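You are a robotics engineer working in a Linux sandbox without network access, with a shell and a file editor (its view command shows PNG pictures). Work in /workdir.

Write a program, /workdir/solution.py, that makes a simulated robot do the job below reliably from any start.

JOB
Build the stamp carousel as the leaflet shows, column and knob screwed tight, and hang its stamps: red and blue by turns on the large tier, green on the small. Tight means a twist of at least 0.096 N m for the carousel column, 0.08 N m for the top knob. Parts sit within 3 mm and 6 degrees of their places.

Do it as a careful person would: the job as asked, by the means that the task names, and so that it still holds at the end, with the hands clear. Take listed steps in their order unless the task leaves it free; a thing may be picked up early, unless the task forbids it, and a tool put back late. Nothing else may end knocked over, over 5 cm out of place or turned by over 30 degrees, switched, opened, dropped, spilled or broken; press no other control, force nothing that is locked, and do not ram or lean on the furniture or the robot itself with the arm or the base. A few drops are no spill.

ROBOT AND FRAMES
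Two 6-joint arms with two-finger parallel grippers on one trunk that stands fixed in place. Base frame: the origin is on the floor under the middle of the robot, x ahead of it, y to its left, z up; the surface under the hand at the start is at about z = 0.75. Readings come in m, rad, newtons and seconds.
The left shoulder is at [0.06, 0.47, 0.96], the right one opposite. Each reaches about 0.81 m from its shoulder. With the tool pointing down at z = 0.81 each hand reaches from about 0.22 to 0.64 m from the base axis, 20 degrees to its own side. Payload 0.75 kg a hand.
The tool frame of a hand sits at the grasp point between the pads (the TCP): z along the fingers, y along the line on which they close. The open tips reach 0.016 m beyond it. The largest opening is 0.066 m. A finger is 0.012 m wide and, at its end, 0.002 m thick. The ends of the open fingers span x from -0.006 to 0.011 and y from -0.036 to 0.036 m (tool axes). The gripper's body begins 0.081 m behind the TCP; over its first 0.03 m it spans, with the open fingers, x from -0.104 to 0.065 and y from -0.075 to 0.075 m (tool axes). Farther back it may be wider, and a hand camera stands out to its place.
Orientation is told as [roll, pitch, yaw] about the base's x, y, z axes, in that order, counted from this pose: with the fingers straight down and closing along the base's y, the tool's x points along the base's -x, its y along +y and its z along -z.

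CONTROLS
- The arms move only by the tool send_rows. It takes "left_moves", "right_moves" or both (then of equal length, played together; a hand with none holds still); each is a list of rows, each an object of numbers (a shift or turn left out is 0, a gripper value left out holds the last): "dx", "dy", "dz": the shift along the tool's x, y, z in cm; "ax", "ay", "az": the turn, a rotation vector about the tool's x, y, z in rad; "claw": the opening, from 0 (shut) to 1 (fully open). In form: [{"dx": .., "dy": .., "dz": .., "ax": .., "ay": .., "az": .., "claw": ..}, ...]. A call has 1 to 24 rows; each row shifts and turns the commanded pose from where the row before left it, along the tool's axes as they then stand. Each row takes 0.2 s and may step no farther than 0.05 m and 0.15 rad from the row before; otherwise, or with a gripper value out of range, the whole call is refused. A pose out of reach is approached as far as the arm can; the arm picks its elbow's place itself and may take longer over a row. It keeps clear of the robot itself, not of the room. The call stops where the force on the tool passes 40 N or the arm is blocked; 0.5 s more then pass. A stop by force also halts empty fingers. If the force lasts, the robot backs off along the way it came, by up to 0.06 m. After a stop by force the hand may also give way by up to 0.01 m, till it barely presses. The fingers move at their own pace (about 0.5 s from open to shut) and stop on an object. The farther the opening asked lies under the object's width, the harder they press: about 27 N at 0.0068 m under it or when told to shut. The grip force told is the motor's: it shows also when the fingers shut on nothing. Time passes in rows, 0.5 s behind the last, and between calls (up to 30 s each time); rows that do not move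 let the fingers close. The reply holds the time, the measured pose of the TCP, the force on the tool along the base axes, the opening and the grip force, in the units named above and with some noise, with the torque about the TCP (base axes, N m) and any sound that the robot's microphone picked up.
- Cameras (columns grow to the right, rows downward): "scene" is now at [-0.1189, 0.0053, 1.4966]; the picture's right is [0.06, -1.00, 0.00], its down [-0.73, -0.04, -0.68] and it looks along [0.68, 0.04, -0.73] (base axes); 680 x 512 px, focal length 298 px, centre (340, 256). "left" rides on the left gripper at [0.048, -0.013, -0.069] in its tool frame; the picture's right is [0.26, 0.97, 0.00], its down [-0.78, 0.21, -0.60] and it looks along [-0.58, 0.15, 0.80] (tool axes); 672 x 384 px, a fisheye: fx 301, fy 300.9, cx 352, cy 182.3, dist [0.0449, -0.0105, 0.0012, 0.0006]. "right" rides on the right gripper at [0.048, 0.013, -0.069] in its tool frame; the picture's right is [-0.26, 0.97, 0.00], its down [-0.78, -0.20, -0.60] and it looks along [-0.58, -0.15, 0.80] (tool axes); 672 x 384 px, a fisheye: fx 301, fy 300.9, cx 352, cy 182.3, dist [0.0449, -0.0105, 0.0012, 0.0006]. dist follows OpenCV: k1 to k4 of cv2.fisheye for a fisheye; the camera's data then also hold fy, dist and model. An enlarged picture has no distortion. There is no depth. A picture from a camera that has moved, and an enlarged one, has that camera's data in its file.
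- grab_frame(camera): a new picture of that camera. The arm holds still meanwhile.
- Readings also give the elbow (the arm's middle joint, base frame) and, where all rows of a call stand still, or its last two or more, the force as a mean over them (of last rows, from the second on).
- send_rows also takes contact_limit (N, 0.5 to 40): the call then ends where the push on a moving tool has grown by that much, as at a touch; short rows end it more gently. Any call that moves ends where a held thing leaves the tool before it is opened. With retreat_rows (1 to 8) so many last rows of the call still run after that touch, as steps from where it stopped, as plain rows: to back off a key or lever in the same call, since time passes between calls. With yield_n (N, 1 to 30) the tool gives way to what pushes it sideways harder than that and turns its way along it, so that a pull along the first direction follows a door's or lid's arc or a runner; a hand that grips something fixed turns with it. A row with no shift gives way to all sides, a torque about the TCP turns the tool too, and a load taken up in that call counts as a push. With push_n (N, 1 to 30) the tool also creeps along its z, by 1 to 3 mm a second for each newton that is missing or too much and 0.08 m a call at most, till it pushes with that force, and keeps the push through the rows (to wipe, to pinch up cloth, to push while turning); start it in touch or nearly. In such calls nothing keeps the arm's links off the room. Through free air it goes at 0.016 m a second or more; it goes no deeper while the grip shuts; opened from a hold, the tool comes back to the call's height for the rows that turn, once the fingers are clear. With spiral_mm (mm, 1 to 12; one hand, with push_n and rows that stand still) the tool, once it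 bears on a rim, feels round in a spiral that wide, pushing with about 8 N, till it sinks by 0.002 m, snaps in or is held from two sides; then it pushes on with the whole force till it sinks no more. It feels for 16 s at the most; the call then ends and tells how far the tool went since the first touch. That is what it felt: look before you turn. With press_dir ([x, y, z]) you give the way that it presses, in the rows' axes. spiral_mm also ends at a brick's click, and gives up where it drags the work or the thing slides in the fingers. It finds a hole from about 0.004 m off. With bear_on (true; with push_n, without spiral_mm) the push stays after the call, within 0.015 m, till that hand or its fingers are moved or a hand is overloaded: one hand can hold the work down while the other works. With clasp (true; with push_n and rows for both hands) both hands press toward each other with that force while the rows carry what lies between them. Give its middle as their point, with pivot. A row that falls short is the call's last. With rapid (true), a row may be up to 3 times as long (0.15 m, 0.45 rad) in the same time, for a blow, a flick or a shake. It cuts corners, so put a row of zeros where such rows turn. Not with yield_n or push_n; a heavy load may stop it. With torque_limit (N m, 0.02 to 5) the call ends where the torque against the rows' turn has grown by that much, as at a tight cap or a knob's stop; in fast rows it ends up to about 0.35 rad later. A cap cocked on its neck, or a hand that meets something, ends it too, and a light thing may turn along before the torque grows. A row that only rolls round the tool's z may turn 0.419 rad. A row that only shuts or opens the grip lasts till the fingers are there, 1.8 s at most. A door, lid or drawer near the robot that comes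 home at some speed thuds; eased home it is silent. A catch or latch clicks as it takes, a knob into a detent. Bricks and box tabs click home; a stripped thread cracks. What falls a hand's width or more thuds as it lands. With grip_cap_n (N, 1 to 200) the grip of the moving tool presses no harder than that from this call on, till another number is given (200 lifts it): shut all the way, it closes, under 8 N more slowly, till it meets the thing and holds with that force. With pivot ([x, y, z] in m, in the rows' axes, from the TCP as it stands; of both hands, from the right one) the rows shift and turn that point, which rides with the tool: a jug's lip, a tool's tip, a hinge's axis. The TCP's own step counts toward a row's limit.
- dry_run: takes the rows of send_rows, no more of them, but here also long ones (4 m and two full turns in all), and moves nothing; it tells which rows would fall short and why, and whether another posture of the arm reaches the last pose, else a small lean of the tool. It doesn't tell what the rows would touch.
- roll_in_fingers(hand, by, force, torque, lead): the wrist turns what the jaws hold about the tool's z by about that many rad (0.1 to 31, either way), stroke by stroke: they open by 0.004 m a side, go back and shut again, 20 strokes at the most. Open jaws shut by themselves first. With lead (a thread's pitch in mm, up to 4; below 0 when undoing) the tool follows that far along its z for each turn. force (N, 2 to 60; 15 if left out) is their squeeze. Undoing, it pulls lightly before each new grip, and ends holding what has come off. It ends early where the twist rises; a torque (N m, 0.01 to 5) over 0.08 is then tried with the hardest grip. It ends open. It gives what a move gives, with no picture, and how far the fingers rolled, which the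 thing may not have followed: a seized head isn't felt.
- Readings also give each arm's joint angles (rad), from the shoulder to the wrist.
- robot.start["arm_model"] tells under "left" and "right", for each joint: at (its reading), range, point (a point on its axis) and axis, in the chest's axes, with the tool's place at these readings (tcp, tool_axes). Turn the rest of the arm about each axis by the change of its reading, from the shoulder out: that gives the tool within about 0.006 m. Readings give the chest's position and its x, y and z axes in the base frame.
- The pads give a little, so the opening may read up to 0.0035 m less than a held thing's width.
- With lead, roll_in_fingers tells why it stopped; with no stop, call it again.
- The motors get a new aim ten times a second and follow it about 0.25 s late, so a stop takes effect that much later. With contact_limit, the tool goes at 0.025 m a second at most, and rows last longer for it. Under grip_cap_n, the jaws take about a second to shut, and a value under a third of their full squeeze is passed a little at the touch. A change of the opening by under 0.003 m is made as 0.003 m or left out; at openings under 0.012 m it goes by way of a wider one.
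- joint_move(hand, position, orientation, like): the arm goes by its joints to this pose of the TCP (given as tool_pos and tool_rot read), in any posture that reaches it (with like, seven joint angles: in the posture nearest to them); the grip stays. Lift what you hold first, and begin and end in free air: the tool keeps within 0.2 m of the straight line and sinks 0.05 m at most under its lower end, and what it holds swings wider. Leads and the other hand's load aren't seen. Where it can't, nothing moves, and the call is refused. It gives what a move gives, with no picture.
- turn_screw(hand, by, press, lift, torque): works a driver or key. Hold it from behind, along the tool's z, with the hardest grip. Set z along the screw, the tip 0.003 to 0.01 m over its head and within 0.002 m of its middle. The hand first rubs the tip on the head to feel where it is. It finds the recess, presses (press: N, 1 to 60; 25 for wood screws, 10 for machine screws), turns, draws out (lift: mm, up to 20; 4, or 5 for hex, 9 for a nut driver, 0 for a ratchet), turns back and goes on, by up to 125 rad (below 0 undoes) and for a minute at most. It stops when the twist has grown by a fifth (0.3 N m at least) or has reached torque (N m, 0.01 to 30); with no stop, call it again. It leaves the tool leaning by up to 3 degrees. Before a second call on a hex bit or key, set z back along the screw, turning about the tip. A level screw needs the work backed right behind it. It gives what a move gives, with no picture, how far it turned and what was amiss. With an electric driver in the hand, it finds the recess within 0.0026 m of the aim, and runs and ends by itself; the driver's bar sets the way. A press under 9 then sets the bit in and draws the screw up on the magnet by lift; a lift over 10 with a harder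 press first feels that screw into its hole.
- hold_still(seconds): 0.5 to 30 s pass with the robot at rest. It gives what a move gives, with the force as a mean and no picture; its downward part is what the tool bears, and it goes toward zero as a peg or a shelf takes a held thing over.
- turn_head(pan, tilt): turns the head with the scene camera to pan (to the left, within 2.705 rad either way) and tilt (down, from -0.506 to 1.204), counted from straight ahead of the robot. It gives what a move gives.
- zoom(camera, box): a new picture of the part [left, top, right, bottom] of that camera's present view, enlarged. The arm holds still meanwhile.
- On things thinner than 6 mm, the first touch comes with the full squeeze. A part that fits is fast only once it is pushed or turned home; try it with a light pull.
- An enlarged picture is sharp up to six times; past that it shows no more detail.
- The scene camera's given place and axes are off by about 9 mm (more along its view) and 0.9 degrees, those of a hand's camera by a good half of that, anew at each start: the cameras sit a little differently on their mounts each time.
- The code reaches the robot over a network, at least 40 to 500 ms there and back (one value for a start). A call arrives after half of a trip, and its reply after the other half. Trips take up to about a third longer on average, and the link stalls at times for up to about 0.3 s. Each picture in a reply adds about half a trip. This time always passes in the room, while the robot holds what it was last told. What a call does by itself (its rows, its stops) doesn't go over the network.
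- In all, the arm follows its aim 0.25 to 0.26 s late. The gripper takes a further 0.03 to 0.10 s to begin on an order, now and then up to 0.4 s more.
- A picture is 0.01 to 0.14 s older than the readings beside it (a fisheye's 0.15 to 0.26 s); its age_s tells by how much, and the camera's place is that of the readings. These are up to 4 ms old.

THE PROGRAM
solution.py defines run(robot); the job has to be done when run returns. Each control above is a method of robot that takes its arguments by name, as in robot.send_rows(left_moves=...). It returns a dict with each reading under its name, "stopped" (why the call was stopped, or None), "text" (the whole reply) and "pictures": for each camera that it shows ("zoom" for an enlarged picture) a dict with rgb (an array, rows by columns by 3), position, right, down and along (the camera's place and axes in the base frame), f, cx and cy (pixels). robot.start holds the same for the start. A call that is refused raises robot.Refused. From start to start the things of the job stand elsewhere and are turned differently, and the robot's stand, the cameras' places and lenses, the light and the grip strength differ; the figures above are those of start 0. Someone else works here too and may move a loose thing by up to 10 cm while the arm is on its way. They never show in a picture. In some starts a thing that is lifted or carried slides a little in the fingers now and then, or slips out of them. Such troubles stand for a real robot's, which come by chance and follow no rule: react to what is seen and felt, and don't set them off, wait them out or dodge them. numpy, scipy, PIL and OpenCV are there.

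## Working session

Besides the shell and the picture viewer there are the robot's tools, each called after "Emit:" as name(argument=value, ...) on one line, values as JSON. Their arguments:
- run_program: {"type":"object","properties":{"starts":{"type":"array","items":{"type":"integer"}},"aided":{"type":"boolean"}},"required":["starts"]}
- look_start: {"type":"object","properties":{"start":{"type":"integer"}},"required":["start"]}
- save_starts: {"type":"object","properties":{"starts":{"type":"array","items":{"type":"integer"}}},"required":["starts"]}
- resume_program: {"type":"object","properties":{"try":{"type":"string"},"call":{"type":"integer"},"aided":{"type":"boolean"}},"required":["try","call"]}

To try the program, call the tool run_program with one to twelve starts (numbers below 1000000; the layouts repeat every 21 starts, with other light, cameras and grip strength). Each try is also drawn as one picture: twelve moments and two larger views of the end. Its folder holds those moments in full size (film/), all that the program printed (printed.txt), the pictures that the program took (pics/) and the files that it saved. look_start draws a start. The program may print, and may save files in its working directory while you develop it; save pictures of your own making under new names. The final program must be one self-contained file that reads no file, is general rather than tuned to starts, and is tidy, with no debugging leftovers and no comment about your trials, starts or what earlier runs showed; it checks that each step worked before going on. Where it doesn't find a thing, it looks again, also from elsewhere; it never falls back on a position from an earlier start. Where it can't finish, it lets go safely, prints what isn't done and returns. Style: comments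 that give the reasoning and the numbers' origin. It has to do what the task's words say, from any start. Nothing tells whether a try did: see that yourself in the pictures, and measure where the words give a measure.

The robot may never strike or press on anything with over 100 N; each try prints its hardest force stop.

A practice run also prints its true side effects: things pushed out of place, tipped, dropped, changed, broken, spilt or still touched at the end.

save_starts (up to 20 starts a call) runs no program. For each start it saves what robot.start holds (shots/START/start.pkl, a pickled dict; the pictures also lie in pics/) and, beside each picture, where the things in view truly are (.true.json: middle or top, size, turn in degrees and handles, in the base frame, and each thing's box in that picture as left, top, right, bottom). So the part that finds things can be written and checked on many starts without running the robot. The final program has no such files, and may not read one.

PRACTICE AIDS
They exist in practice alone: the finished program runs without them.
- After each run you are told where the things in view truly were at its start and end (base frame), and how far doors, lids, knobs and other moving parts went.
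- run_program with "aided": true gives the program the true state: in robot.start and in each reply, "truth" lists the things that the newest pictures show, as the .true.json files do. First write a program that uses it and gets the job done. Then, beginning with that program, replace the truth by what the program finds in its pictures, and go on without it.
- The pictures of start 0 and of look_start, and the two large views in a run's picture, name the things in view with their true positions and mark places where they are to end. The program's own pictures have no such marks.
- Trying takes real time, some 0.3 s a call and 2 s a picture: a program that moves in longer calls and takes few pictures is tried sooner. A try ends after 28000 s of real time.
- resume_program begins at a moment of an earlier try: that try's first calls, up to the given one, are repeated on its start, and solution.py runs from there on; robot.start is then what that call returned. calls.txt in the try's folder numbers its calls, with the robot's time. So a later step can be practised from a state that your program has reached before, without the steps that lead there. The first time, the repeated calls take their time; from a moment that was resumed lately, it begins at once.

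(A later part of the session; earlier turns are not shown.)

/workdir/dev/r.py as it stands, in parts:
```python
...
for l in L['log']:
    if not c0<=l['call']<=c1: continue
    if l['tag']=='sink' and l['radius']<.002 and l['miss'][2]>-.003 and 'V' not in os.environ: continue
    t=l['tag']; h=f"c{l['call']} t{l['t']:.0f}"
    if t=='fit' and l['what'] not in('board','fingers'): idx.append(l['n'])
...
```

```bash
cd /workdir; python3 - <<'E'
s=open('dev/r.py').read()
s=s.replace("    if not c0<=l['call']<=c1: continue\n","    if not c0<=l['call']<=c1: continue\n    if l['tag']=='sink' and l['radius']<.002 and l['miss'][2]>-.003 and 'V' not in os.environ: continue\n")
open('dev/r.py','w').write(s)
E
python3 dev/r.py 016_start1 60 | cut -c1-140
```

```text
c60 t148 held column 0.80 0.71 grip [ 1.7 -0.  10.6] d [-0.   0.   0.2] rot [-0.  -0.   0.2]
c60 t148 stack 0.70 0.51 [ 0.3 -0.1  0.2]
c70 t168 first stroke [ 0.8  0.5 30.8] tilt [-0.2  0.2] f [ 3.9 -3.3 -3.5] tq [-0.09, -0.13, 0.01] gap 7.2  
c71 t170 pulled [-2.4  4.4 31.3] tilt [ 0.3 -0.6] f [-0.2 -0.2 -2.4] tq [0.13, 0.01, 0.02] gap 7.2  
c74 t172 stack 0.79 0.58 [-3.6  3.4  0.3]
c84 t196 stroke 3.1 torque 0.01 gap 7.2 miss [-2.1 -2.  -0.7]
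c86 t197 stack 0.77 0.58 [-3.7  3.8  0.4]
c93 t216 stroke 6.3 torque 0.01 gap 7.2 miss [-0.3 -1.3  0.5]
c95 t217 stack 0.76 0.56 [-6.5  3.8  0.3]
c101 t235 stroke 9.4 torque -0.00 gap 7.2 miss [-2.1 -0.7  0.4]
c103 t236 stack 0.77 0.59 [-6.4  3.8  0.4]
c109 t254 stroke 12.6 torque -0.00 gap 7.2 miss [-2.7 -1.3 -0.2]
c111 t255 stack 0.76 0.58 [-6.3  3.5  0.4]
c118 t274 stroke 15.7 torque 0.06 gap 7.2 miss [ 0.9 -1.5  1. ]
c120 t275 stack 0.74 0.56 [-9.   4.3  0.4]
c125 t292 stroke 18.8 torque 0.02 gap 7.2 miss [-0.8 -0.4  0.3]
c127 t293 stack 0.77 0.58 [-10.2   4.2   0.3]
c134 t312 stroke 22.0 torque -0.00 gap 7.2 miss [-2.2 -1.2 -0.3]
c136 t313 stack 0.76 0.58 [-10.3   4.2   0.3]
c143 t332 stroke 25.1 torque 0.09 gap 7.2 miss [0.2 0.9 0.5]
c145 t334 stack 0.77 0.58 [-11.1   4.2   0.3]
c145 t334 resting column 0.70 0.89 grip [-11.2   3.8 101.4] d [-0.1 -0.3 -0.6] rot [  0.    0.  -31.7]
c149 t347 stack 0.69 0.51 [-8.9  4.9  0.7]
c149 t347 resting column 0.70 0.91 grip [ -8.9   4.8 104.4] d [ 0.  -0.   2.4] rot [ 0.   0.  -2.7]
c162 t371 hex gap 21.6 idle [0.12 0.12 0.13] twists [0.07 0.12 0.14 0.16 0.21 0.36]
c165 t375 stack 0.59 0.53 [-9.4  4.6  0.2]
c165 t375 resting column 0.74 0.90 grip [ -9.6   4.5 102.5] d [-0.2 -0.1  0.5] rot [  0.    0.  -18.6]
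c166 t375 STATE step1
c166 t375 plan bush left 2.3 lean 20
c169 t386 resting bush 0.86 1.00 grip [-41.3 113.3   7.6] d [-1.1 -1.8  0.1] rot [0. 0. 0.]
c177 t398 gripped bush gap 17.8 miss [-2.5  1.4 -0.8]
c179 t400 held bush SLID 0.80 0.81 grip [ 4.5 -0.  12. ] d [ 2.3 -0.  -1. ] rot [-0.9  1.1  0.3]
c181 t406 held bush SLID 0.83 0.81 grip [ 5.   0.  12.1] d [0.5 0.1 0.1] rot [-0.1 -2.4  0. ]
c181 t406 stack 0.78 0.27 [-11.2   4.2  -0.2]
c183 t407 held bush SLID 0.87 0.78 grip [ 4.3  0.1 13.4] d [-0.7  0.1  1.3] rot [-0. -1.  0.]
c183 t407 stack 0.77 0.33 [-11.2   4.6   0. ]
c193 t421 sink 20 r1.5 [-1.5  1.5 -5.2]
c194 t424 sink 20 r2.5 [-2.7  2.  -5.1]
c195 t429 sink 20 r3.5 [-2.7  0.7  0.4]
c196 t432 lowered [-8.9  4.  64.6] tilt [ 0.2 -0.2] f [-2.7  4.9  1.3] tq [-0.03, 0.18, -0.06] gap 17.8  
c199 t436 stack 0.68 0.60 [-10.    4.1   0. ]
c199 t436 resting bush 0.80 0.77 grip [-10.    3.7  67.3] d [-0.  -0.4 -0.2] rot [0. 0. 0.]
c200 t436 STATE step2
c200 t436 pushed aside knob with x
c204 t454 resting knob 0.76 1.00 grip [107.2 -99.9  16. ] d [ 0.1  0.3 -0. ] rot [0. 0. 0.]
c207 t460 gripped knob gap 28.8 miss [ 0.8 -0.1  0.6]
c209 t462 held knob 0.72 0.98 grip [ 1.6 -0.6 10.4] d [-0.7 -0.6 -0.3] rot [-0.1  1.  -0. ]
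c213 t478 held knob 0.70 0.98 grip [ 1.6 -0.7 10.2] d [ 0.  -0.1 -0.1] rot [0.1 0.1 0. ]
c216 t484 plan large tier left 1.9 lean 30
c219 t494 resting large tier 0.72 0.64 grip [-28.6 251.6  12.1] d [0.5 1.4 0.1] rot [ 0.  0. -0.]
c224 t503 gripped large tier gap 23.5 miss [-0.8  0.5 -0.3]
c226 t505 held large tier 0.62 0.58 grip [ 2.4  0.  11.3] d [ 0.9  0.  -0. ] rot [ 0.6 -0.2  0.2]
c228 t514 held large tier 0.63 0.58 grip [ 2.5  0.2 11. ] d [ 0.1  0.2 -0.2] rot [-0.2  0.4 -0. ]
c228 t514 stack 0.96 0.01 [-10.    4.3  -0. ]
c230 t517 held large tier 0.63 0.58 grip [ 2.7  0.2 11. ] d [ 0.2 -0.1 -0.1] rot [-0.1  0.1  0. ]
c230 t517 stack 0.97 0.01 [-10.    4.3   0. ]
c237 t528 sink 10 r1.5 [-0.3  2.3 -4. ]
c238 t531 sink 10 r2.5 [ 0.1  1.8 -4. ]
c239 t535 sink 10 r3.5 [ 0.3  0.3 -1.1]
c243 t543 lowered [-9.2  4.2 72.5] tilt [-0.1 -0.1] f [ 1.9 -2.7 -2.9] tq [0.04, 0.06, 0.07] gap 23.5  
c246 t546 stack 0.70 0.28 [-9.8  4.1  0.1]
c246 t546 resting large tier 0.74 0.66 grip [-10.3   3.9  82.3] d [-0.4 -0.2  0.3] rot [ 0.  -0.   0.3]
c247 t546 STATE step3
c247 t546 plan sleeve left 1.2 lean 10
c250 t556 resting sleeve 0.75 1.00 grip [117.  367.6  23.9] d [ 0.1 -0.5 -0.1] rot [0. 0. 0.]
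c258 t569 gripped sleeve gap 14.9 miss [1.  0.3 1.5]
c260 t570 held sleeve SLID 0.77 0.83 grip [-2.8  0.2 12.2] d [-3.   0.2  2.5] rot [ 1.   0.9 -0.2]
c262 t575 held sleeve SLID 0.74 0.83 grip [-1.6  0.3 11.1] d [ 1.2  0.  -1.1] rot [-1.4 -1.2  0.3]
c262 t575 stack 0.79 0.37 [-10.7   4.   -0. ]
c264 t577 held sleeve 0.73 0.84 grip [-1.5  0.2 11. ] d [ 0.1 -0.1 -0.1] rot [ 0.3  0.3 -0.1]
c264 t577 stack 0.78 0.35 [-10.9   4.4  -0. ]
c266 t580 sink 3 r1.5 [ 0.   0.4 -3.1]
c267 t584 sink 3 r2.5 [-1.  -1.5  0.8]
c273 t593 lowered [-10.7   5.7  94.8] tilt [ 0.1 -0.1] f [-1.5  2.3 -1.3] tq [-0.11, -0.04, 0.0] gap 13.9  
c276 t596 stack 0.74 0.43 [-10.6   4.    0.3]
c276 t596 resting sleeve 0.78 0.73 grip [-10.7   4.2 124.7] d [-0.1  0.2 -0.3] rot [0. 0. 0.]
c277 t596 STATE step4
c277 t596 plan small tier left 1.0 lean 10
c279 t601 resting small tier 0.82 0.87 grip [ 80.2 137.5  10.8] d [-0.6 -0.7 -0.2] rot [0.  0.  0.1]
c281 t605 gripped small tier gap 23.5 miss [ 0.2 -0.9  0.1]
c283 t607 held small tier 0.74 0.81 grip [ 0.2 -0.1 11. ] d [-0.6 -0.1 -0.1] rot [ 0.1 -0.8  0. ]
c285 t612 held small tier 0.69 0.81 grip [ 0.2 -0.2 10.8] d [ 0.  -0.1 -0.2] rot [ 0.2  1.  -0.2]
c285 t612 stack 0.68 0.07 [-10.7   4.8  -0.1]
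c287 t614 held small tier 0.69 0.81 grip [ 0.2 -0.2 10.8] d [ 0.  0. -0.] rot [-0.  -0.2  0.1]
c287 t614 stack 0.75 0.09 [-10.5   4.    0. ]
c299 t632 lowered [-10.1   4.2 138.8] tilt [ 0.  -0.1] f [ 3.2 -2.7 -0.7] tq [0.06, 0.07, 0.04] gap 23.5  
c302 t635 stack 0.68 0.25 [-10.1   3.8   0.1]
c302 t635 resting small tier 0.74 0.82 grip [ -9.7   3.3 148.9] d [ 0.4 -0.5 -1.1] rot [ 0.   0.  -0.1]
c303 t635 STATE step5
c303 t635 plan bush left 1.3 lean 10
c305 t643 resting bush 0.88 1.00 grip [-93.6 116.9   7.6] d [-0.5 -1.2  0.1] rot [0. 0. 0.]
c311 t652 gripped bush gap 17.8 miss [-0.2  0.5 -0.8]
c313 t654 held bush 0.71 0.78 grip [ 3.1  0.1 12.2] d [ 0.9  0.1 -0. ] rot [-0.1  0.   0. ]
c315 t659 held bush 0.79 0.77 grip [ 3.   0.1 12.3] d [-0.1 -0.   0.1] rot [-0.   1.4  0. ]
c315 t659 stack 0.71 0.22 [-9.8  4.1  0. ]
c317 t660 held bush 0.76 0.78 grip [ 3.   0.1 12.3] d [ 0. -0.  0.] rot [ 0.1  0.2 -0. ]
c317 t660 stack 0.70 0.21 [-10.5   3.7   0. ]
c324 t670 sink 20 r1.5 [-0.4 -0.5 -3.1]
c325 t673 sink 20 r2.5 [-0.1 -0.5 -0.8]
c326 t675 lowered [-10.1   4.5 157. ] tilt [-0.1  0.1] f [ 0.3  0.9 -2.1] tq [-0.08, -0.07, -0.01] gap 17.8  
c329 t678 stack 0.69 0.28 [-10.5   3.7  -0.1]
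c329 t678 resting bush 0.79 0.61 grip [-10.8   3.6 163.3] d [-0.3 -0.1 -0.2] rot [0. 0. 0.]
c330 t678 STATE step6
c330 t678 plan knob right 4.8 lean 30
c335 t693 resting knob 0.82 1.00 grip [  23.  -309.8   16.2] d [-2.   0.2  0.2] rot [0. 0. 0.]
c340 t701 gripped knob gap 28.8 miss [-0.1 -0.3  0.3]
c342 t703 held knob 0.87 0.99 grip [-0.1 -0.5 10.6] d [-1.5 -0.5 -0.1] rot [ 0.1  0.1 -0. ]
c344 t709 held knob 0.88 0.98 grip [ 0.  -0.6 10.2] d [ 0.1 -0.1 -0.5] rot [-0.  -0.5  0. ]
c344 t709 stack 0.43 0.18 [-10.7   3.8  -0. ]
c346 t711 held knob 0.88 0.98 grip [ 0.1 -0.6 10.1] d [ 0.   0.  -0.1] rot [ 0. -0. -0.]
c346 t711 stack 0.48 0.18 [-10.8   3.8   0.1]
c354 t722 sink 3 r1.5 [-0.  -0.8 -4. ]
c355 t726 sink 3 r2.5 [-0.3 -0.8  1.3]
c356 t727 sink 6 r1.5 [-1.  -0.9 -4.8]
c357 t730 sink 6 r2.5 [-0.6  0.1 -0.9]
c358 t732 sink 9 r1.5 [-1.   0.4 -3.6]
c359 t735 sink 9 r2.5 [ 0.2 -1.  -3.2]
c360 t739 sink 9 r3.5 [-0.  -1.4 -3.1]
c362 t746 sink 9 r4.5 [ 0.4 -0.6 -5.8]
c364 t753 sink 9 r0.0 [ 0.  -1.1 -7.7]
c364 t753 nk
    raise Trouble("the part doesn't go on")
<run_path>.Trouble: the part doesn't go on
```

View /tmp/a.png

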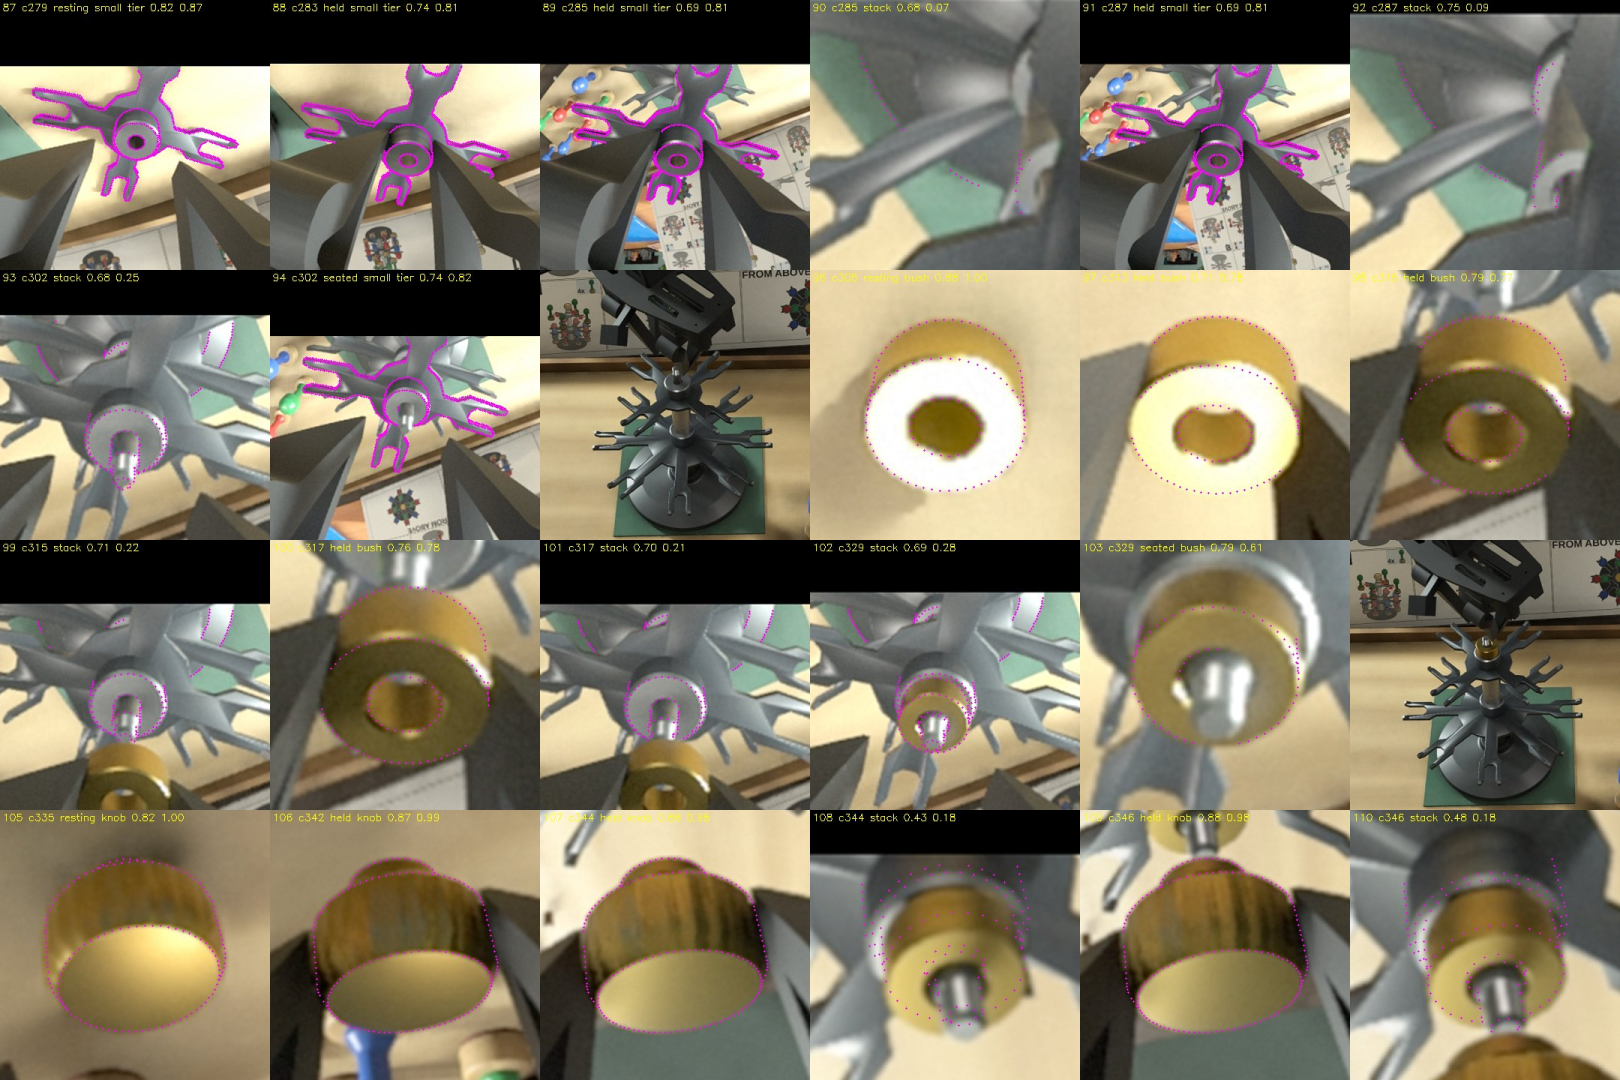

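```bash
cd /workdir && ls && wc -l src/*
```

```text
build.py
dev
mont.py
pics
runs
shots
show_truth.py
solution.py
src
start0
     8 src/p0_head.py
   187 src/p1_geometry.py
   186 src/p2_shapes.py
   130 src/p3_kinematics.py
   225 src/p4_vision.py
    92 src/p5_parts.py
   187 src/p6_arm.py
   303 src/p7_bench.py
   250 src/p8_handling.py
   246 src/p9_job.py
   183 src/p9b_stamps.py
    61 src/z_dev.py
  2058 total
```

```bash
cd /workdir && cat src/p0_head.py src/p1_geometry.py src/p2_shapes.py src/p3_kinematics.py
```

```text
"""Builds the stamp carousel of the leaflet and hangs its twelve stamps."""
from collections import namedtuple
from functools import lru_cache

import cv2
import numpy as np
from scipy.optimize import least_squares
from scipy.spatial.transform import Rotation
# --------------------------------------------------------------------------------------
# Geometry. A pose is a 4 x 4 matrix. The world frame is the board's: origin on its top in
# the middle of the mat, x away from the robot, z up. Lengths are in metres.
# --------------------------------------------------------------------------------------
MM = 0.001
EX, EY, EZ = np.eye(3)
TOOL_DOWN = np.diag([-1.0, 1.0, -1.0])      # the tool's axes at roll = pitch = yaw = 0


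def norm(v):
    return np.linalg.norm(v, axis=-1)


def unit(v):
    return v / (norm(v)[..., None] + 1e-12)


def wrap(angle, period=2 * np.pi):
    return (angle + period / 2) % period - period / 2


def turn(rotvec):
    return Rotation.from_rotvec(rotvec).as_matrix()


def rotvec(R):
    return Rotation.from_matrix(R).as_rotvec()


def pose(R=None, t=(0, 0, 0)):
    R = np.eye(3) if R is None else R
    T = np.zeros(np.broadcast_shapes(R.shape[:-2], np.shape(t)[:-1]) + (4, 4))
    T[..., :3, :3], T[..., :3, 3], T[..., 3, 3] = R, t, 1
    return T


def inv(T):
    return np.linalg.inv(T)


def apply(T, points):
    """Points in another frame; a stack of poses gives a stack of them."""
    shift = T[:3, 3] if T.ndim == 2 else T[..., None, :3, 3]
    return points @ np.swapaxes(T[..., :3, :3], -1, -2) + shift


def shifted(T, by):
    return pose(T[..., :3, :3], T[..., :3, 3] + by)


def moved(T, twist, pivot=None):
    """T turned by twist[3:] about a point (its own origin by default), shifted by twist[:3]."""
    pivot = T[:3, 3] if pivot is None else pivot
    R = turn(twist[3:])
    return pose(R @ T[:3, :3], R @ (T[:3, 3] - pivot) + pivot + twist[:3])


def twist_between(A, B):
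    return np.r_[B[:3, 3] - A[:3, 3], rotvec(B[:3, :3] @ A[:3, :3].T)]


def blend(A, B, share):
    return moved(A, share * twist_between(A, B))


def heading(angle):
    return np.array([np.cos(angle), np.sin(angle), 0.0])


def bearing(v):
    return np.arctan2(v[1], v[0])


def tool_axes(yaw, lean):
    """Fingers down, then leant so that they point toward yaw. They close level, and with
    lean > 0 the hand camera is on the underside."""
    return turn(yaw * EZ) @ turn(-lean * EY) @ TOOL_DOWN


def swing(a, b):
    """The shortest rotation vector that takes the unit vector a to b."""
    axis = np.cross(a, b)
    return unit(axis) * np.arctan2(norm(axis), a @ b)


def spread(shifts=(), turns=()):
    """The freedoms of a fit: one column for each, as long as its standard deviation."""
    columns = [np.r_[s, 0, 0, 0] for s in shifts] + [np.r_[0, 0, 0, t] for t in turns]
    return np.array(columns, float).T


def line(a, b, step):
    """Points on a straight edge and their directions, as rows of six numbers."""
    a, b = np.array(a, float), np.array(b, float)
    n = max(1, int(round(norm(b - a) / step)))
    share = (np.arange(n) + 0.5)[:, None] / n
    return np.hstack([a + share * (b - a), np.tile(unit(b - a), (n, 1))])


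def circle(radius, z, step):
    n = max(8, int(2 * np.pi * radius / step))
    a = (np.arange(n) + 0.5) * 2 * np.pi / n
    c, s = np.cos(a), np.sin(a)
    return np.stack([radius * c, radius * s, 0 * a + z, -s, c, 0 * a], axis=1)


def carry(T, edges):
    """Rows of points and directions in another frame."""
    return np.hstack([apply(T, edges[:, :3]), edges[:, 3:6] @ T[:3, :3].T])


def box_distance(points, box):
    """From each point to a box given by two corners; below zero inside."""
    beyond = np.maximum(box[0] - points, points - box[1])
    return norm(np.maximum(beyond, 0)) + np.minimum(beyond.max(-1), 0)


def box_points(low, high, step):
    """Points on the faces of a box."""
    ticks = [np.linspace(a, b, int(np.ceil((b - a) / step)) + 1) for a, b in zip(low, high)]
    points = np.stack(np.meshgrid(*ticks), axis=-1).reshape(-1, 3)
    return points[((points == low) | (points == high)).any(1)]


class Rods:
    """A solid as a union of cylinders, for what it hides and for keeping clear of it."""

    def __init__(self, rows):
        rows = np.array(rows, float).reshape(-1, 7)         # one end, the other end, radius
        self.rows = rows
        self.start, self.radius = rows[:, :3], rows[:, 6]
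        self.length = norm(rows[:, 3:6] - self.start)
        self.axis = unit(rows[:, 3:6] - self.start)

    @staticmethod
    def join(solids):
        return Rods(np.vstack([np.zeros((0, 7))] + [s.rows for s in solids]))

    def at(self, T):
        return Rods(np.c_[apply(T, self.start), apply(T, self.rows[:, 3:6]), self.radius])

    def near(self, points, within):
        """Those cylinders that may come that close to the box round these points."""
        points = points.reshape(-1, 3)
        middles = self.start + self.axis * self.length[:, None] / 2
        gaps = box_distance(middles, (np.nanmin(points, 0), np.nanmax(points, 0)))
        return Rods(self.rows[gaps < self.length / 2 + self.radius + within])

    def corners(self, sides=8):
        """For each cylinder the corners of a prism in it."""
        across = unit(np.cross(self.axis, [0.36, 0.48, 0.8]))[:, None]
        angles = np.arange(sides)[:, None] * 2 * np.pi / sides
        ring = np.cos(angles) * across + np.sin(angles) * np.cross(self.axis[:, None], across)
        ring = ring * self.radius[:, None, None]
        return np.hstack([self.start[:, None] + ring, self.rows[:, None, 3:6] + ring])

    def spines(self, count):
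        """For each cylinder so many points along its axis."""
        return np.linspace(self.start, self.rows[:, 3:6], count, axis=1)

    def _split(self, points):
        offset = points[..., None, :] - self.start
        along = (offset * self.axis).sum(-1)
        return along, offset - along[..., None] * self.axis

    def distance(self, points):
        """From each point to the nearest cylinder; below zero inside."""
        if not len(self.rows):
            return np.ones(points.shape[:-1])
        along = points @ self.axis.T - (self.start * self.axis).sum(1)
        square = ((points ** 2).sum(-1)[..., None] - 2 * points @ self.start.T
                  + (self.start ** 2).sum(1))
        side = np.sqrt(np.maximum(square - along ** 2, 0)) - self.radius
        end = np.abs(along - self.length / 2) - self.length / 2
        outside = np.hypot(np.maximum(side, 0), np.maximum(end, 0))
        return (outside + np.minimum(np.maximum(side, end), 0)).min(-1)

    def hides(self, points, eye, margin):
        """Whether the line from each point to the eye meets a cylinder grown by margin."""
        z, across = self._split(points)
        eye_z, eye_across = self._split(eye)
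        dz, step = eye_z - z + 1e-12, eye_across - across
        a, b = (-margin - z) / dz, (self.length + margin - z) / dz
        first, last = np.maximum(np.minimum(a, b), 0), np.minimum(np.maximum(a, b), 1)
        nearest = np.clip(-(across * step).sum(-1) / ((step ** 2).sum(-1) + 1e-12), first, last)
        miss = norm(across + nearest[..., None] * step)
        return ((first < last) & (miss < self.radius + margin)).any(-1)


# --------------------------------------------------------------------------------------
# Shapes. Each tells the edges that an eye in its frame sees, as points with directions.
# All sizes are in mm and were measured in enlarged pictures of the kit and the hands.
# --------------------------------------------------------------------------------------
class Lathe:
    """A turned piece, from its profile of (radius, height), foot first."""

    def __init__(self, profile, bore=0.0, smooth=()):
        self.profile = np.array(profile, float) * MM
        self.bore = bore * MM                   # the radius of a hole that goes through
        self.smooth = smooth                    # corners that show only as an outline
        slabs = np.array([(0, 0, z0, 0, 0, z1, min(r0, r1), max(r0, r1)) for (r0, z0), (r1, z1)
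                          in zip(self.profile, self.profile[1:]) if z1 > z0])
        self.core = Rods(slabs[:, :7])
        self.solid = Rods(np.delete(slabs, 6, axis=1))

    def outline(self, eye, step):
        foot, top = self.profile[[0, -1], 1]
        corners = np.vstack([[0, foot], self.profile, [0, top]])
        normals = unit(np.diff(corners, axis=0)[:, ::-1] * [1, -1])
        out, side = np.hypot(eye[0], eye[1]) + 1e-9, bearing(eye)
        edges = []
        for i, (r, z) in enumerate(self.profile):
            rim = circle(r, z, step)
            ahead = rim[:, :2] @ eye[:2] / r - r
            lower, upper = (n[0] * ahead + n[1] * (eye[2] - z) > 0 for n in normals[i:i + 2])
            edges.append(rim[lower ^ upper if i in self.smooth else lower | upper])
        for (r0, z0), (r1, z1), (nr, nz) in zip(self.profile, self.profile[1:], normals[1:]):
            cos = (r0 + nz * (z0 - eye[2]) / nr) / out if nr > 0.05 else 2
            if abs(cos) < 1 and np.hypot(r1 - r0, z1 - z0) > step / 2:
                for way in (heading(side + np.arccos(cos)), heading(side - np.arccos(cos))):
                    edges.append(line(r0 * way + z0 * EZ, r1 * way + z1 * EZ, step))
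        if self.bore and not foot < eye[2] < top:
            edges.append(circle(self.bore, top if eye[2] > top else foot, step))
        return np.vstack(edges)


class Prism:
    """A polygon, counter-clockwise, drawn up from z = 0."""

    def __init__(self, polygon, height, core, solid):
        self.corners = np.c_[polygon, np.zeros(len(polygon))] * MM
        self.height = height * MM
        self.core, self.solid = Rods(np.array(core) * MM), Rods(np.array(solid) * MM)
        self.sides = np.roll(self.corners, -1, axis=0) - self.corners
        self.run = np.r_[0, np.cumsum(norm(self.sides))]

    def outline(self, eye, step):
        along = np.arange(step / 2, self.run[-1], step)
        side = np.searchsorted(self.run, along) - 1
        ways = unit(self.sides)
        foot = np.c_[self.corners[side] + (along - self.run[side])[:, None] * ways[side], ways[side]]
        # A side face counts as seen when it is wide enough to tell its two edges apart.
        facing = (unit(eye - self.corners) * np.cross(ways, EZ)).sum(1)
        shows = facing * self.height > step / 4
        edges = [foot[shows[side] | (eye[2] < 0)],
                 (foot + np.r_[self.height * EZ, 0, 0, 0])[shows[side] | (eye[2] > 0)]]
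        if self.height > 5 * MM:
            edges += [line(corner, corner + self.height * EZ, step)
                      for corner in self.corners[shows | np.roll(shows, 1)]]
        return np.vstack(edges)


class Lines:
    """Straight edges that always show."""
    core = solid = Rods([])

    def __init__(self, ends):
        self.ends = np.array(ends, float) * MM

    def outline(self, eye, step):
        return np.vstack([line(a, b, step) for a, b in self.ends])


class Placed:
    """A shape at a pose, as a piece of a larger one."""

    def __init__(self, shape, T):
        self.shape, self.pose = shape, T
        self.core, self.solid = shape.core.at(T), shape.solid.at(T)

    def outline(self, eye, step):
        return carry(self.pose, self.shape.outline(apply(inv(self.pose), eye), step))


class Shape:
    """Pieces that hide one another. It looks the same after a turn by period about its z."""

    def __init__(self, *pieces, period=0.0):
        self.pieces, self.period = pieces, period
        self.core = Rods.join([piece.core for piece in pieces])
        self.solid = Rods.join([piece.solid for piece in pieces])
        ends = np.vstack([np.zeros((1, 3)), self.solid.start, self.solid.rows[:, 3:6]])
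        self.height = ends[:, 2].max()
        self.radius = max([0, *(norm(self.solid.rows[:, 3:5]) + self.solid.radius)])

    def outline(self, eye, step):
        edges = np.vstack([piece.outline(eye, step) for piece in self.pieces])
        return edges[~self.core.hides(edges[:, :3], eye, -0.1 * MM)]


def tier_shape(forks, seat, disc, height):
    """A hub on a plate with forks; a stamp hangs in each at the radius seat."""
    side = [(np.sqrt(disc ** 2 - 36) - seat, 6), (-15, 6), (-9, 10.5), (17, 10.5), (17, 7.7),
            (12.2, 5.5), (-2.3, 5.5), (-5, 2.3)]
    fork = [(seat + x, -y, 0) for x, y in side] + [(seat + x, y, 0) for x, y in side[::-1]]
    fork.append(disc * heading(np.pi / forks))
    bars = [(disc, 0, 1.5, seat - 5, 0, 1.5, 6), (seat - 15, -8, 2, seat + 17, -8, 2, 2.7),
            (seat - 15, 8, 2, seat + 17, 8, 2, 2.7)]
    turns = [pose(turn(EZ * 2 * np.pi * k / forks)) for k in range(forks)]
    middle = [(0, 0, 0, 0, 0, 3, disc)]
    plate = Prism(np.vstack([apply(T, np.array(fork))[:, :2] for T in turns]), 3,
                  core=[(0, 0, 0, 0, 0, 3, disc - 1)],
                  solid=np.vstack([middle] + [Rods(bars).at(T).rows for T in turns]))
    hub = Lathe([(12, 3), (12, height - 1), (11, height)], bore=4.3, smooth=(1,))
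    return Shape(plate, hub, period=2 * np.pi / forks)


def board_shape():
    """The board with the rail along its back, the mat, and the carousel's base on the mat."""
    front, rail, back, half = -125, 147.8, 156, 345
    ends = [[(x, -half, z), (x, half, z)]
            for x, z in ((front, 0), (rail, 0), (rail, 14.5), (back, 14.5))]
    ends += [[(front, y, 0), (rail, y, 0)] for y in (-half, half)]
    mat = [(75, 75, 1), (-75, 75, 1), (-75, -75, 1), (75, -75, 1)]
    return Shape(Lines(ends + list(zip(mat, mat[1:] + mat[:1]))),
                 Lathe([(62, 4.4), (61.3, 9.9), (46, 15.9)]))


def finger_shape(gap):
    """The edges of both fingers that the hand camera sees against the room (tool frame)."""
    edges = np.array([[(7.3, -0.2, 16), (13.2, 3.2, -15)], [(-2.5, -0.3, 16), (-20.6, 4.9, -35)],
                      [(7.4, 1.4, 16), (12.7, 14.3, -12)], [(7.3, -0.2, 16), (-2.5, -0.3, 16)]])
    edges[..., 1] += gap / MM / 2
    return Shape(Lines(np.vstack([edges, edges * [1, -1, 1]])))


BOARD = board_shape()
BASE = Shape(Lathe([(62, 4.4), (61.3, 9.9), (46, 15.9), (17.7, 20), (14.6, 26.6), (3.9, 27),
                    (3.9, 33), (2.9, 35)], smooth=(3, 6)))
HEXAGON = Prism([12.7 * heading(k * np.pi / 3)[:2] for k in range(6)], 31,
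                core=[(0, 0, 0, 0, 0, 31, 11)], solid=[(0, 0, -1, 0, 0, 32, 12.7)])
COLUMN = Shape(Placed(HEXAGON, pose(t=MM * EZ)),
               Lathe([(4, 33), (4, 140.3), (2.9, 140.8), (2.9, 147.3), (1.8, 149)], smooth=(2, 3)),
               period=np.pi / 3)
BUSH = Shape(Lathe([(9.7, 0), (9.7, 10)], bore=4.25))
SLEEVE = Shape(Lathe([(8, 0), (8, 50)], bore=4.3))
KNOB = Shape(Lathe([(7.8, 0), (7.8, 8.9), (14.5, 8.9), (14.5, 19), (13, 21.9)], smooth=(3,)))
STAMP = Shape(Lathe([(12.6, 1.4), (12.6, 13.3), (7.1, 13.3), (7.1, 14.5), (4.2, 19.4), (4.2, 47.9),
                     (10.6, 47.9), (10.6, 59.2), (9.9, 61.2), (6.8, 65.1), (2, 65.5)],
                    smooth=(3, 4, 7, 8, 9, 10)))
LARGE_TIER = tier_shape(forks=8, seat=70, disc=33, height=19)
SMALL_TIER = tier_shape(forks=4, seat=44, disc=21, height=17)

# A finger's cross-sections from its tip back: z, least and most x, and inner and outer y
# counted from the gap's edge.
FINGER = np.array([(16, -3, 8, 0, 2), (-20, -16, 15, 3.5, 18), (-45, -25, 28, 4, 28),
                   (-81, -35, 28, 6, 28)]) * MM


def finger_corners(gap, sections=FINGER):
    """The corners of the two fingers in the tool frame: finger, section, corner, xyz."""
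    z, x0, x1, y0, y1 = sections.T
    corners = np.array([(x0, y0, z), (x1, y0, z), (x1, y1, z), (x0, y1, z)]).transpose(2, 0, 1)
    corners = corners + gap / 2 * EY
    return np.array([corners, corners * [1, -1, 1]])


class Fingers:
    """The fingers of a hand at a pose, for what they hide from its camera."""
    LEVELS = np.r_[16.5:-30:-1, -30:-66:-3] * MM

    def __init__(self, tool, gap):
        self.inward, self.gap = inv(tool), gap
        self.sections = [np.interp(-self.LEVELS, -FINGER[:, 0], column) for column in FINGER.T[1:]]

    def hides(self, points, eye, margin):
        points, eye = apply(self.inward, points), apply(self.inward, eye)
        share = (self.LEVELS - eye[2]) / (points[:, 2:] - eye[2] + 1e-12)
        x, y = (eye[k] + share * (points[:, k, None] - eye[k]) for k in (0, 1))
        y = np.abs(y) - self.gap / 2
        x0, x1, y0, y1 = self.sections
        return ((share > 0) & (share < 1) & (x > x0 - margin) & (x < x1 + margin)
                & (y > y0 - margin) & (y < y1 + margin)).any(1)


# --------------------------------------------------------------------------------------
# An arm's kinematics. Its six angles are counted here as: waist about the vertical, upper
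# arm from the vertical, elbow bend, forearm roll, wrist pitch, hand roll.
# --------------------------------------------------------------------------------------
def about(axis, angle):
    """Rotations about y (1) or z (2) for an array of angles."""
    R = np.zeros(np.shape(angle) + (3, 3))
    i, j = (axis + 1) % 3, (axis + 2) % 3
    R[..., axis, axis] = 1
    R[..., i, i] = R[..., j, j] = np.cos(angle)
    R[..., j, i], R[..., i, j] = np.sin(angle), -np.sin(angle)
    return R


class Chain:
    """Lengths and limits come from the robot's own model; poses are in the base frame."""

    def __init__(self, model, chest):
        joints = [i for i, axis in enumerate(model["axis"]) if any(axis)]
        points = np.array(model["point"])[joints] + chest
        tool = pose(np.array(model["tool_axes"]).T, np.array(model["tcp"]) + chest)
        self.shoulder = points[1]
        self.lengths = norm(np.diff([points[1], points[2], points[4], tool[:3, 3]], axis=0))
        now = self.angles(tool)
        sense = np.sign((self.links(now)[2] * np.array(model["axis"])[joints]).sum(1))
        travel = np.array(model["range"])[joints] - np.array(model["at"])[joints, None]
        self.limits = np.sort(now[:, None] + sense[:, None] * travel).T

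    def links(self, q):
        """The tool's axes, the places of elbow, wrist and TCP, and the joints' axes."""
        q = np.moveaxis(q, -1, 0)
        waist = about(2, q[0])
        upper = waist @ about(1, q[1])
        fore = upper @ about(1, q[2]) @ about(2, q[3])
        hand = fore @ about(1, q[4]) @ about(2, q[5])
        ways = np.stack([upper[..., 2], fore[..., 2], hand[..., 2]], axis=-2)
        axes = np.stack([waist[..., 2], waist[..., 1], waist[..., 1],
                         fore[..., 2], fore[..., 1], hand[..., 2]], axis=-2)
        return hand, self.shoulder + np.cumsum(ways * self.lengths[:, None], axis=-2), axes

    def tool(self, q):
        hand, points, _ = self.links(q)
        return pose(hand, points[..., 2, :])

    def angles(self, T):
        """Elbow up and wrist pitched forward; not a number where the wrist is out of reach."""
        upper, fore, hand = self.lengths
        x, y, z = np.moveaxis(T[..., :3, 3] - hand * T[..., :3, 2] - self.shoulder, -1, 0)
        cos = (x * x + y * y + z * z - upper ** 2 - fore ** 2) / (2 * upper * fore)
        bend = np.arccos(np.where(np.abs(cos) < 1, cos, np.nan))
        waist = np.arctan2(y, x)
        tip = (np.arctan2(np.hypot(x, y), z)
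               - np.arctan2(fore * np.sin(bend), upper + fore * np.cos(bend)))
        W = np.swapaxes(about(2, waist) @ about(1, tip + bend), -1, -2) @ T[..., :3, :3]
        return np.stack([waist, tip, bend, np.arctan2(W[..., 1, 2], W[..., 0, 2]),
                         np.arccos(np.clip(W[..., 2, 2], -1, 1)),
                         np.arctan2(W[..., 2, 1], -W[..., 2, 0])], axis=-1)


class ArmModel:
    """Where hand and camera truly are in the world for given readings.

    The readings are off mainly because each joint's zero is. That, the place of the shoulder,
    the camera's seat on the hand and the give of shoulder and elbow under the arm's weight are
    fitted to pictures of the board and of the fingers."""

    # What each is expected to be off by, from the robot's data: 2 to 6 degrees at the hand,
    # 9 mm and 0.9 degrees for the scene camera that placed the board, half that for this one.
    EXPECTED = np.r_[[0.035] * 6, [0.012] * 3, [0.016] * 3, [0.006] * 3, [0.008] * 3, [0.015] * 2]
    TIPS = np.array([2.5, 0, 16]) * MM

    def __init__(self, chain, base, mount):
        self.chain, self.base, self.told_mount = chain, base, mount
        self.errors = np.zeros(len(self.EXPECTED))
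        self.sightings, self.tips_seen = [], []

    def _offsets(self, q, errors):
        forearm = self.chain.lengths[1] * np.sin(q[..., 1] + q[..., 2])
        whole = forearm + self.chain.lengths[0] * np.sin(q[..., 1])
        give = np.zeros_like(q)
        give[..., 1], give[..., 2] = whole * errors[18], forearm * errors[19]
        return errors[:6] + give

    def _stand(self, errors):
        return self.base @ moved(np.eye(4), errors[6:12], self.chain.shoulder)

    def mount(self, errors=None):
        return moved(self.told_mount, (self.errors if errors is None else errors)[12:18])

    def tool(self, q, errors=None):
        errors = self.errors if errors is None else errors
        return self._stand(errors) @ self.chain.tool(q + self._offsets(q, errors))

    def camera(self, q, errors=None):
        return self.tool(q, errors) @ self.mount(errors)

    def joints(self, q):
        """The places of elbow, wrist and TCP."""
        points = self.chain.links(q + self._offsets(q, self.errors))[1]
        return apply(self._stand(self.errors), points)

    def angles(self, T):
        """The readings at which the tool truly is at T."""
        true = self.chain.angles(inv(self._stand(self.errors)) @ T)
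        return true - self._offsets(true - self.errors[:6], self.errors)

    def ease(self, q):
        """How far these readings are from a joint's end, a straight elbow or a straight wrist
        (rad); below zero, the arm can't be steered there."""
        low, high = self.chain.limits
        low = np.maximum(low + 0.08, [-np.pi, -np.pi, 0.2, -2.0, 0.3, -np.pi])
        high = np.minimum(high - 0.06, [np.pi, np.pi, np.pi, 2.0, np.pi, np.pi])
        return np.nan_to_num(np.minimum(q - low, high - q).min(-1), nan=-1)

    def _misses(self, scaled):
        errors = scaled * self.EXPECTED
        misses = [weight @ twist_between(self.camera(q, errors), seen)
                  for q, seen, weight in self.sightings]
        tips = apply(inv(self.mount(errors)), self.TIPS) - np.median(self.tips_seen, axis=0)
        return np.concatenate(misses + [tips / (0.4 * MM), scaled])

    def fit(self):
        """Refits the errors, and tells by how many deviations each sighting is missed."""
        scaled = self.errors / self.EXPECTED
        for scale in (20, 3):
            scaled = least_squares(self._misses, scaled, loss="soft_l1", f_scale=scale).x
        self.errors = scaled * self.EXPECTED
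        return norm(self._misses(scaled)[:6 * len(self.sightings)].reshape(-1, 6)) / np.sqrt(6)
```

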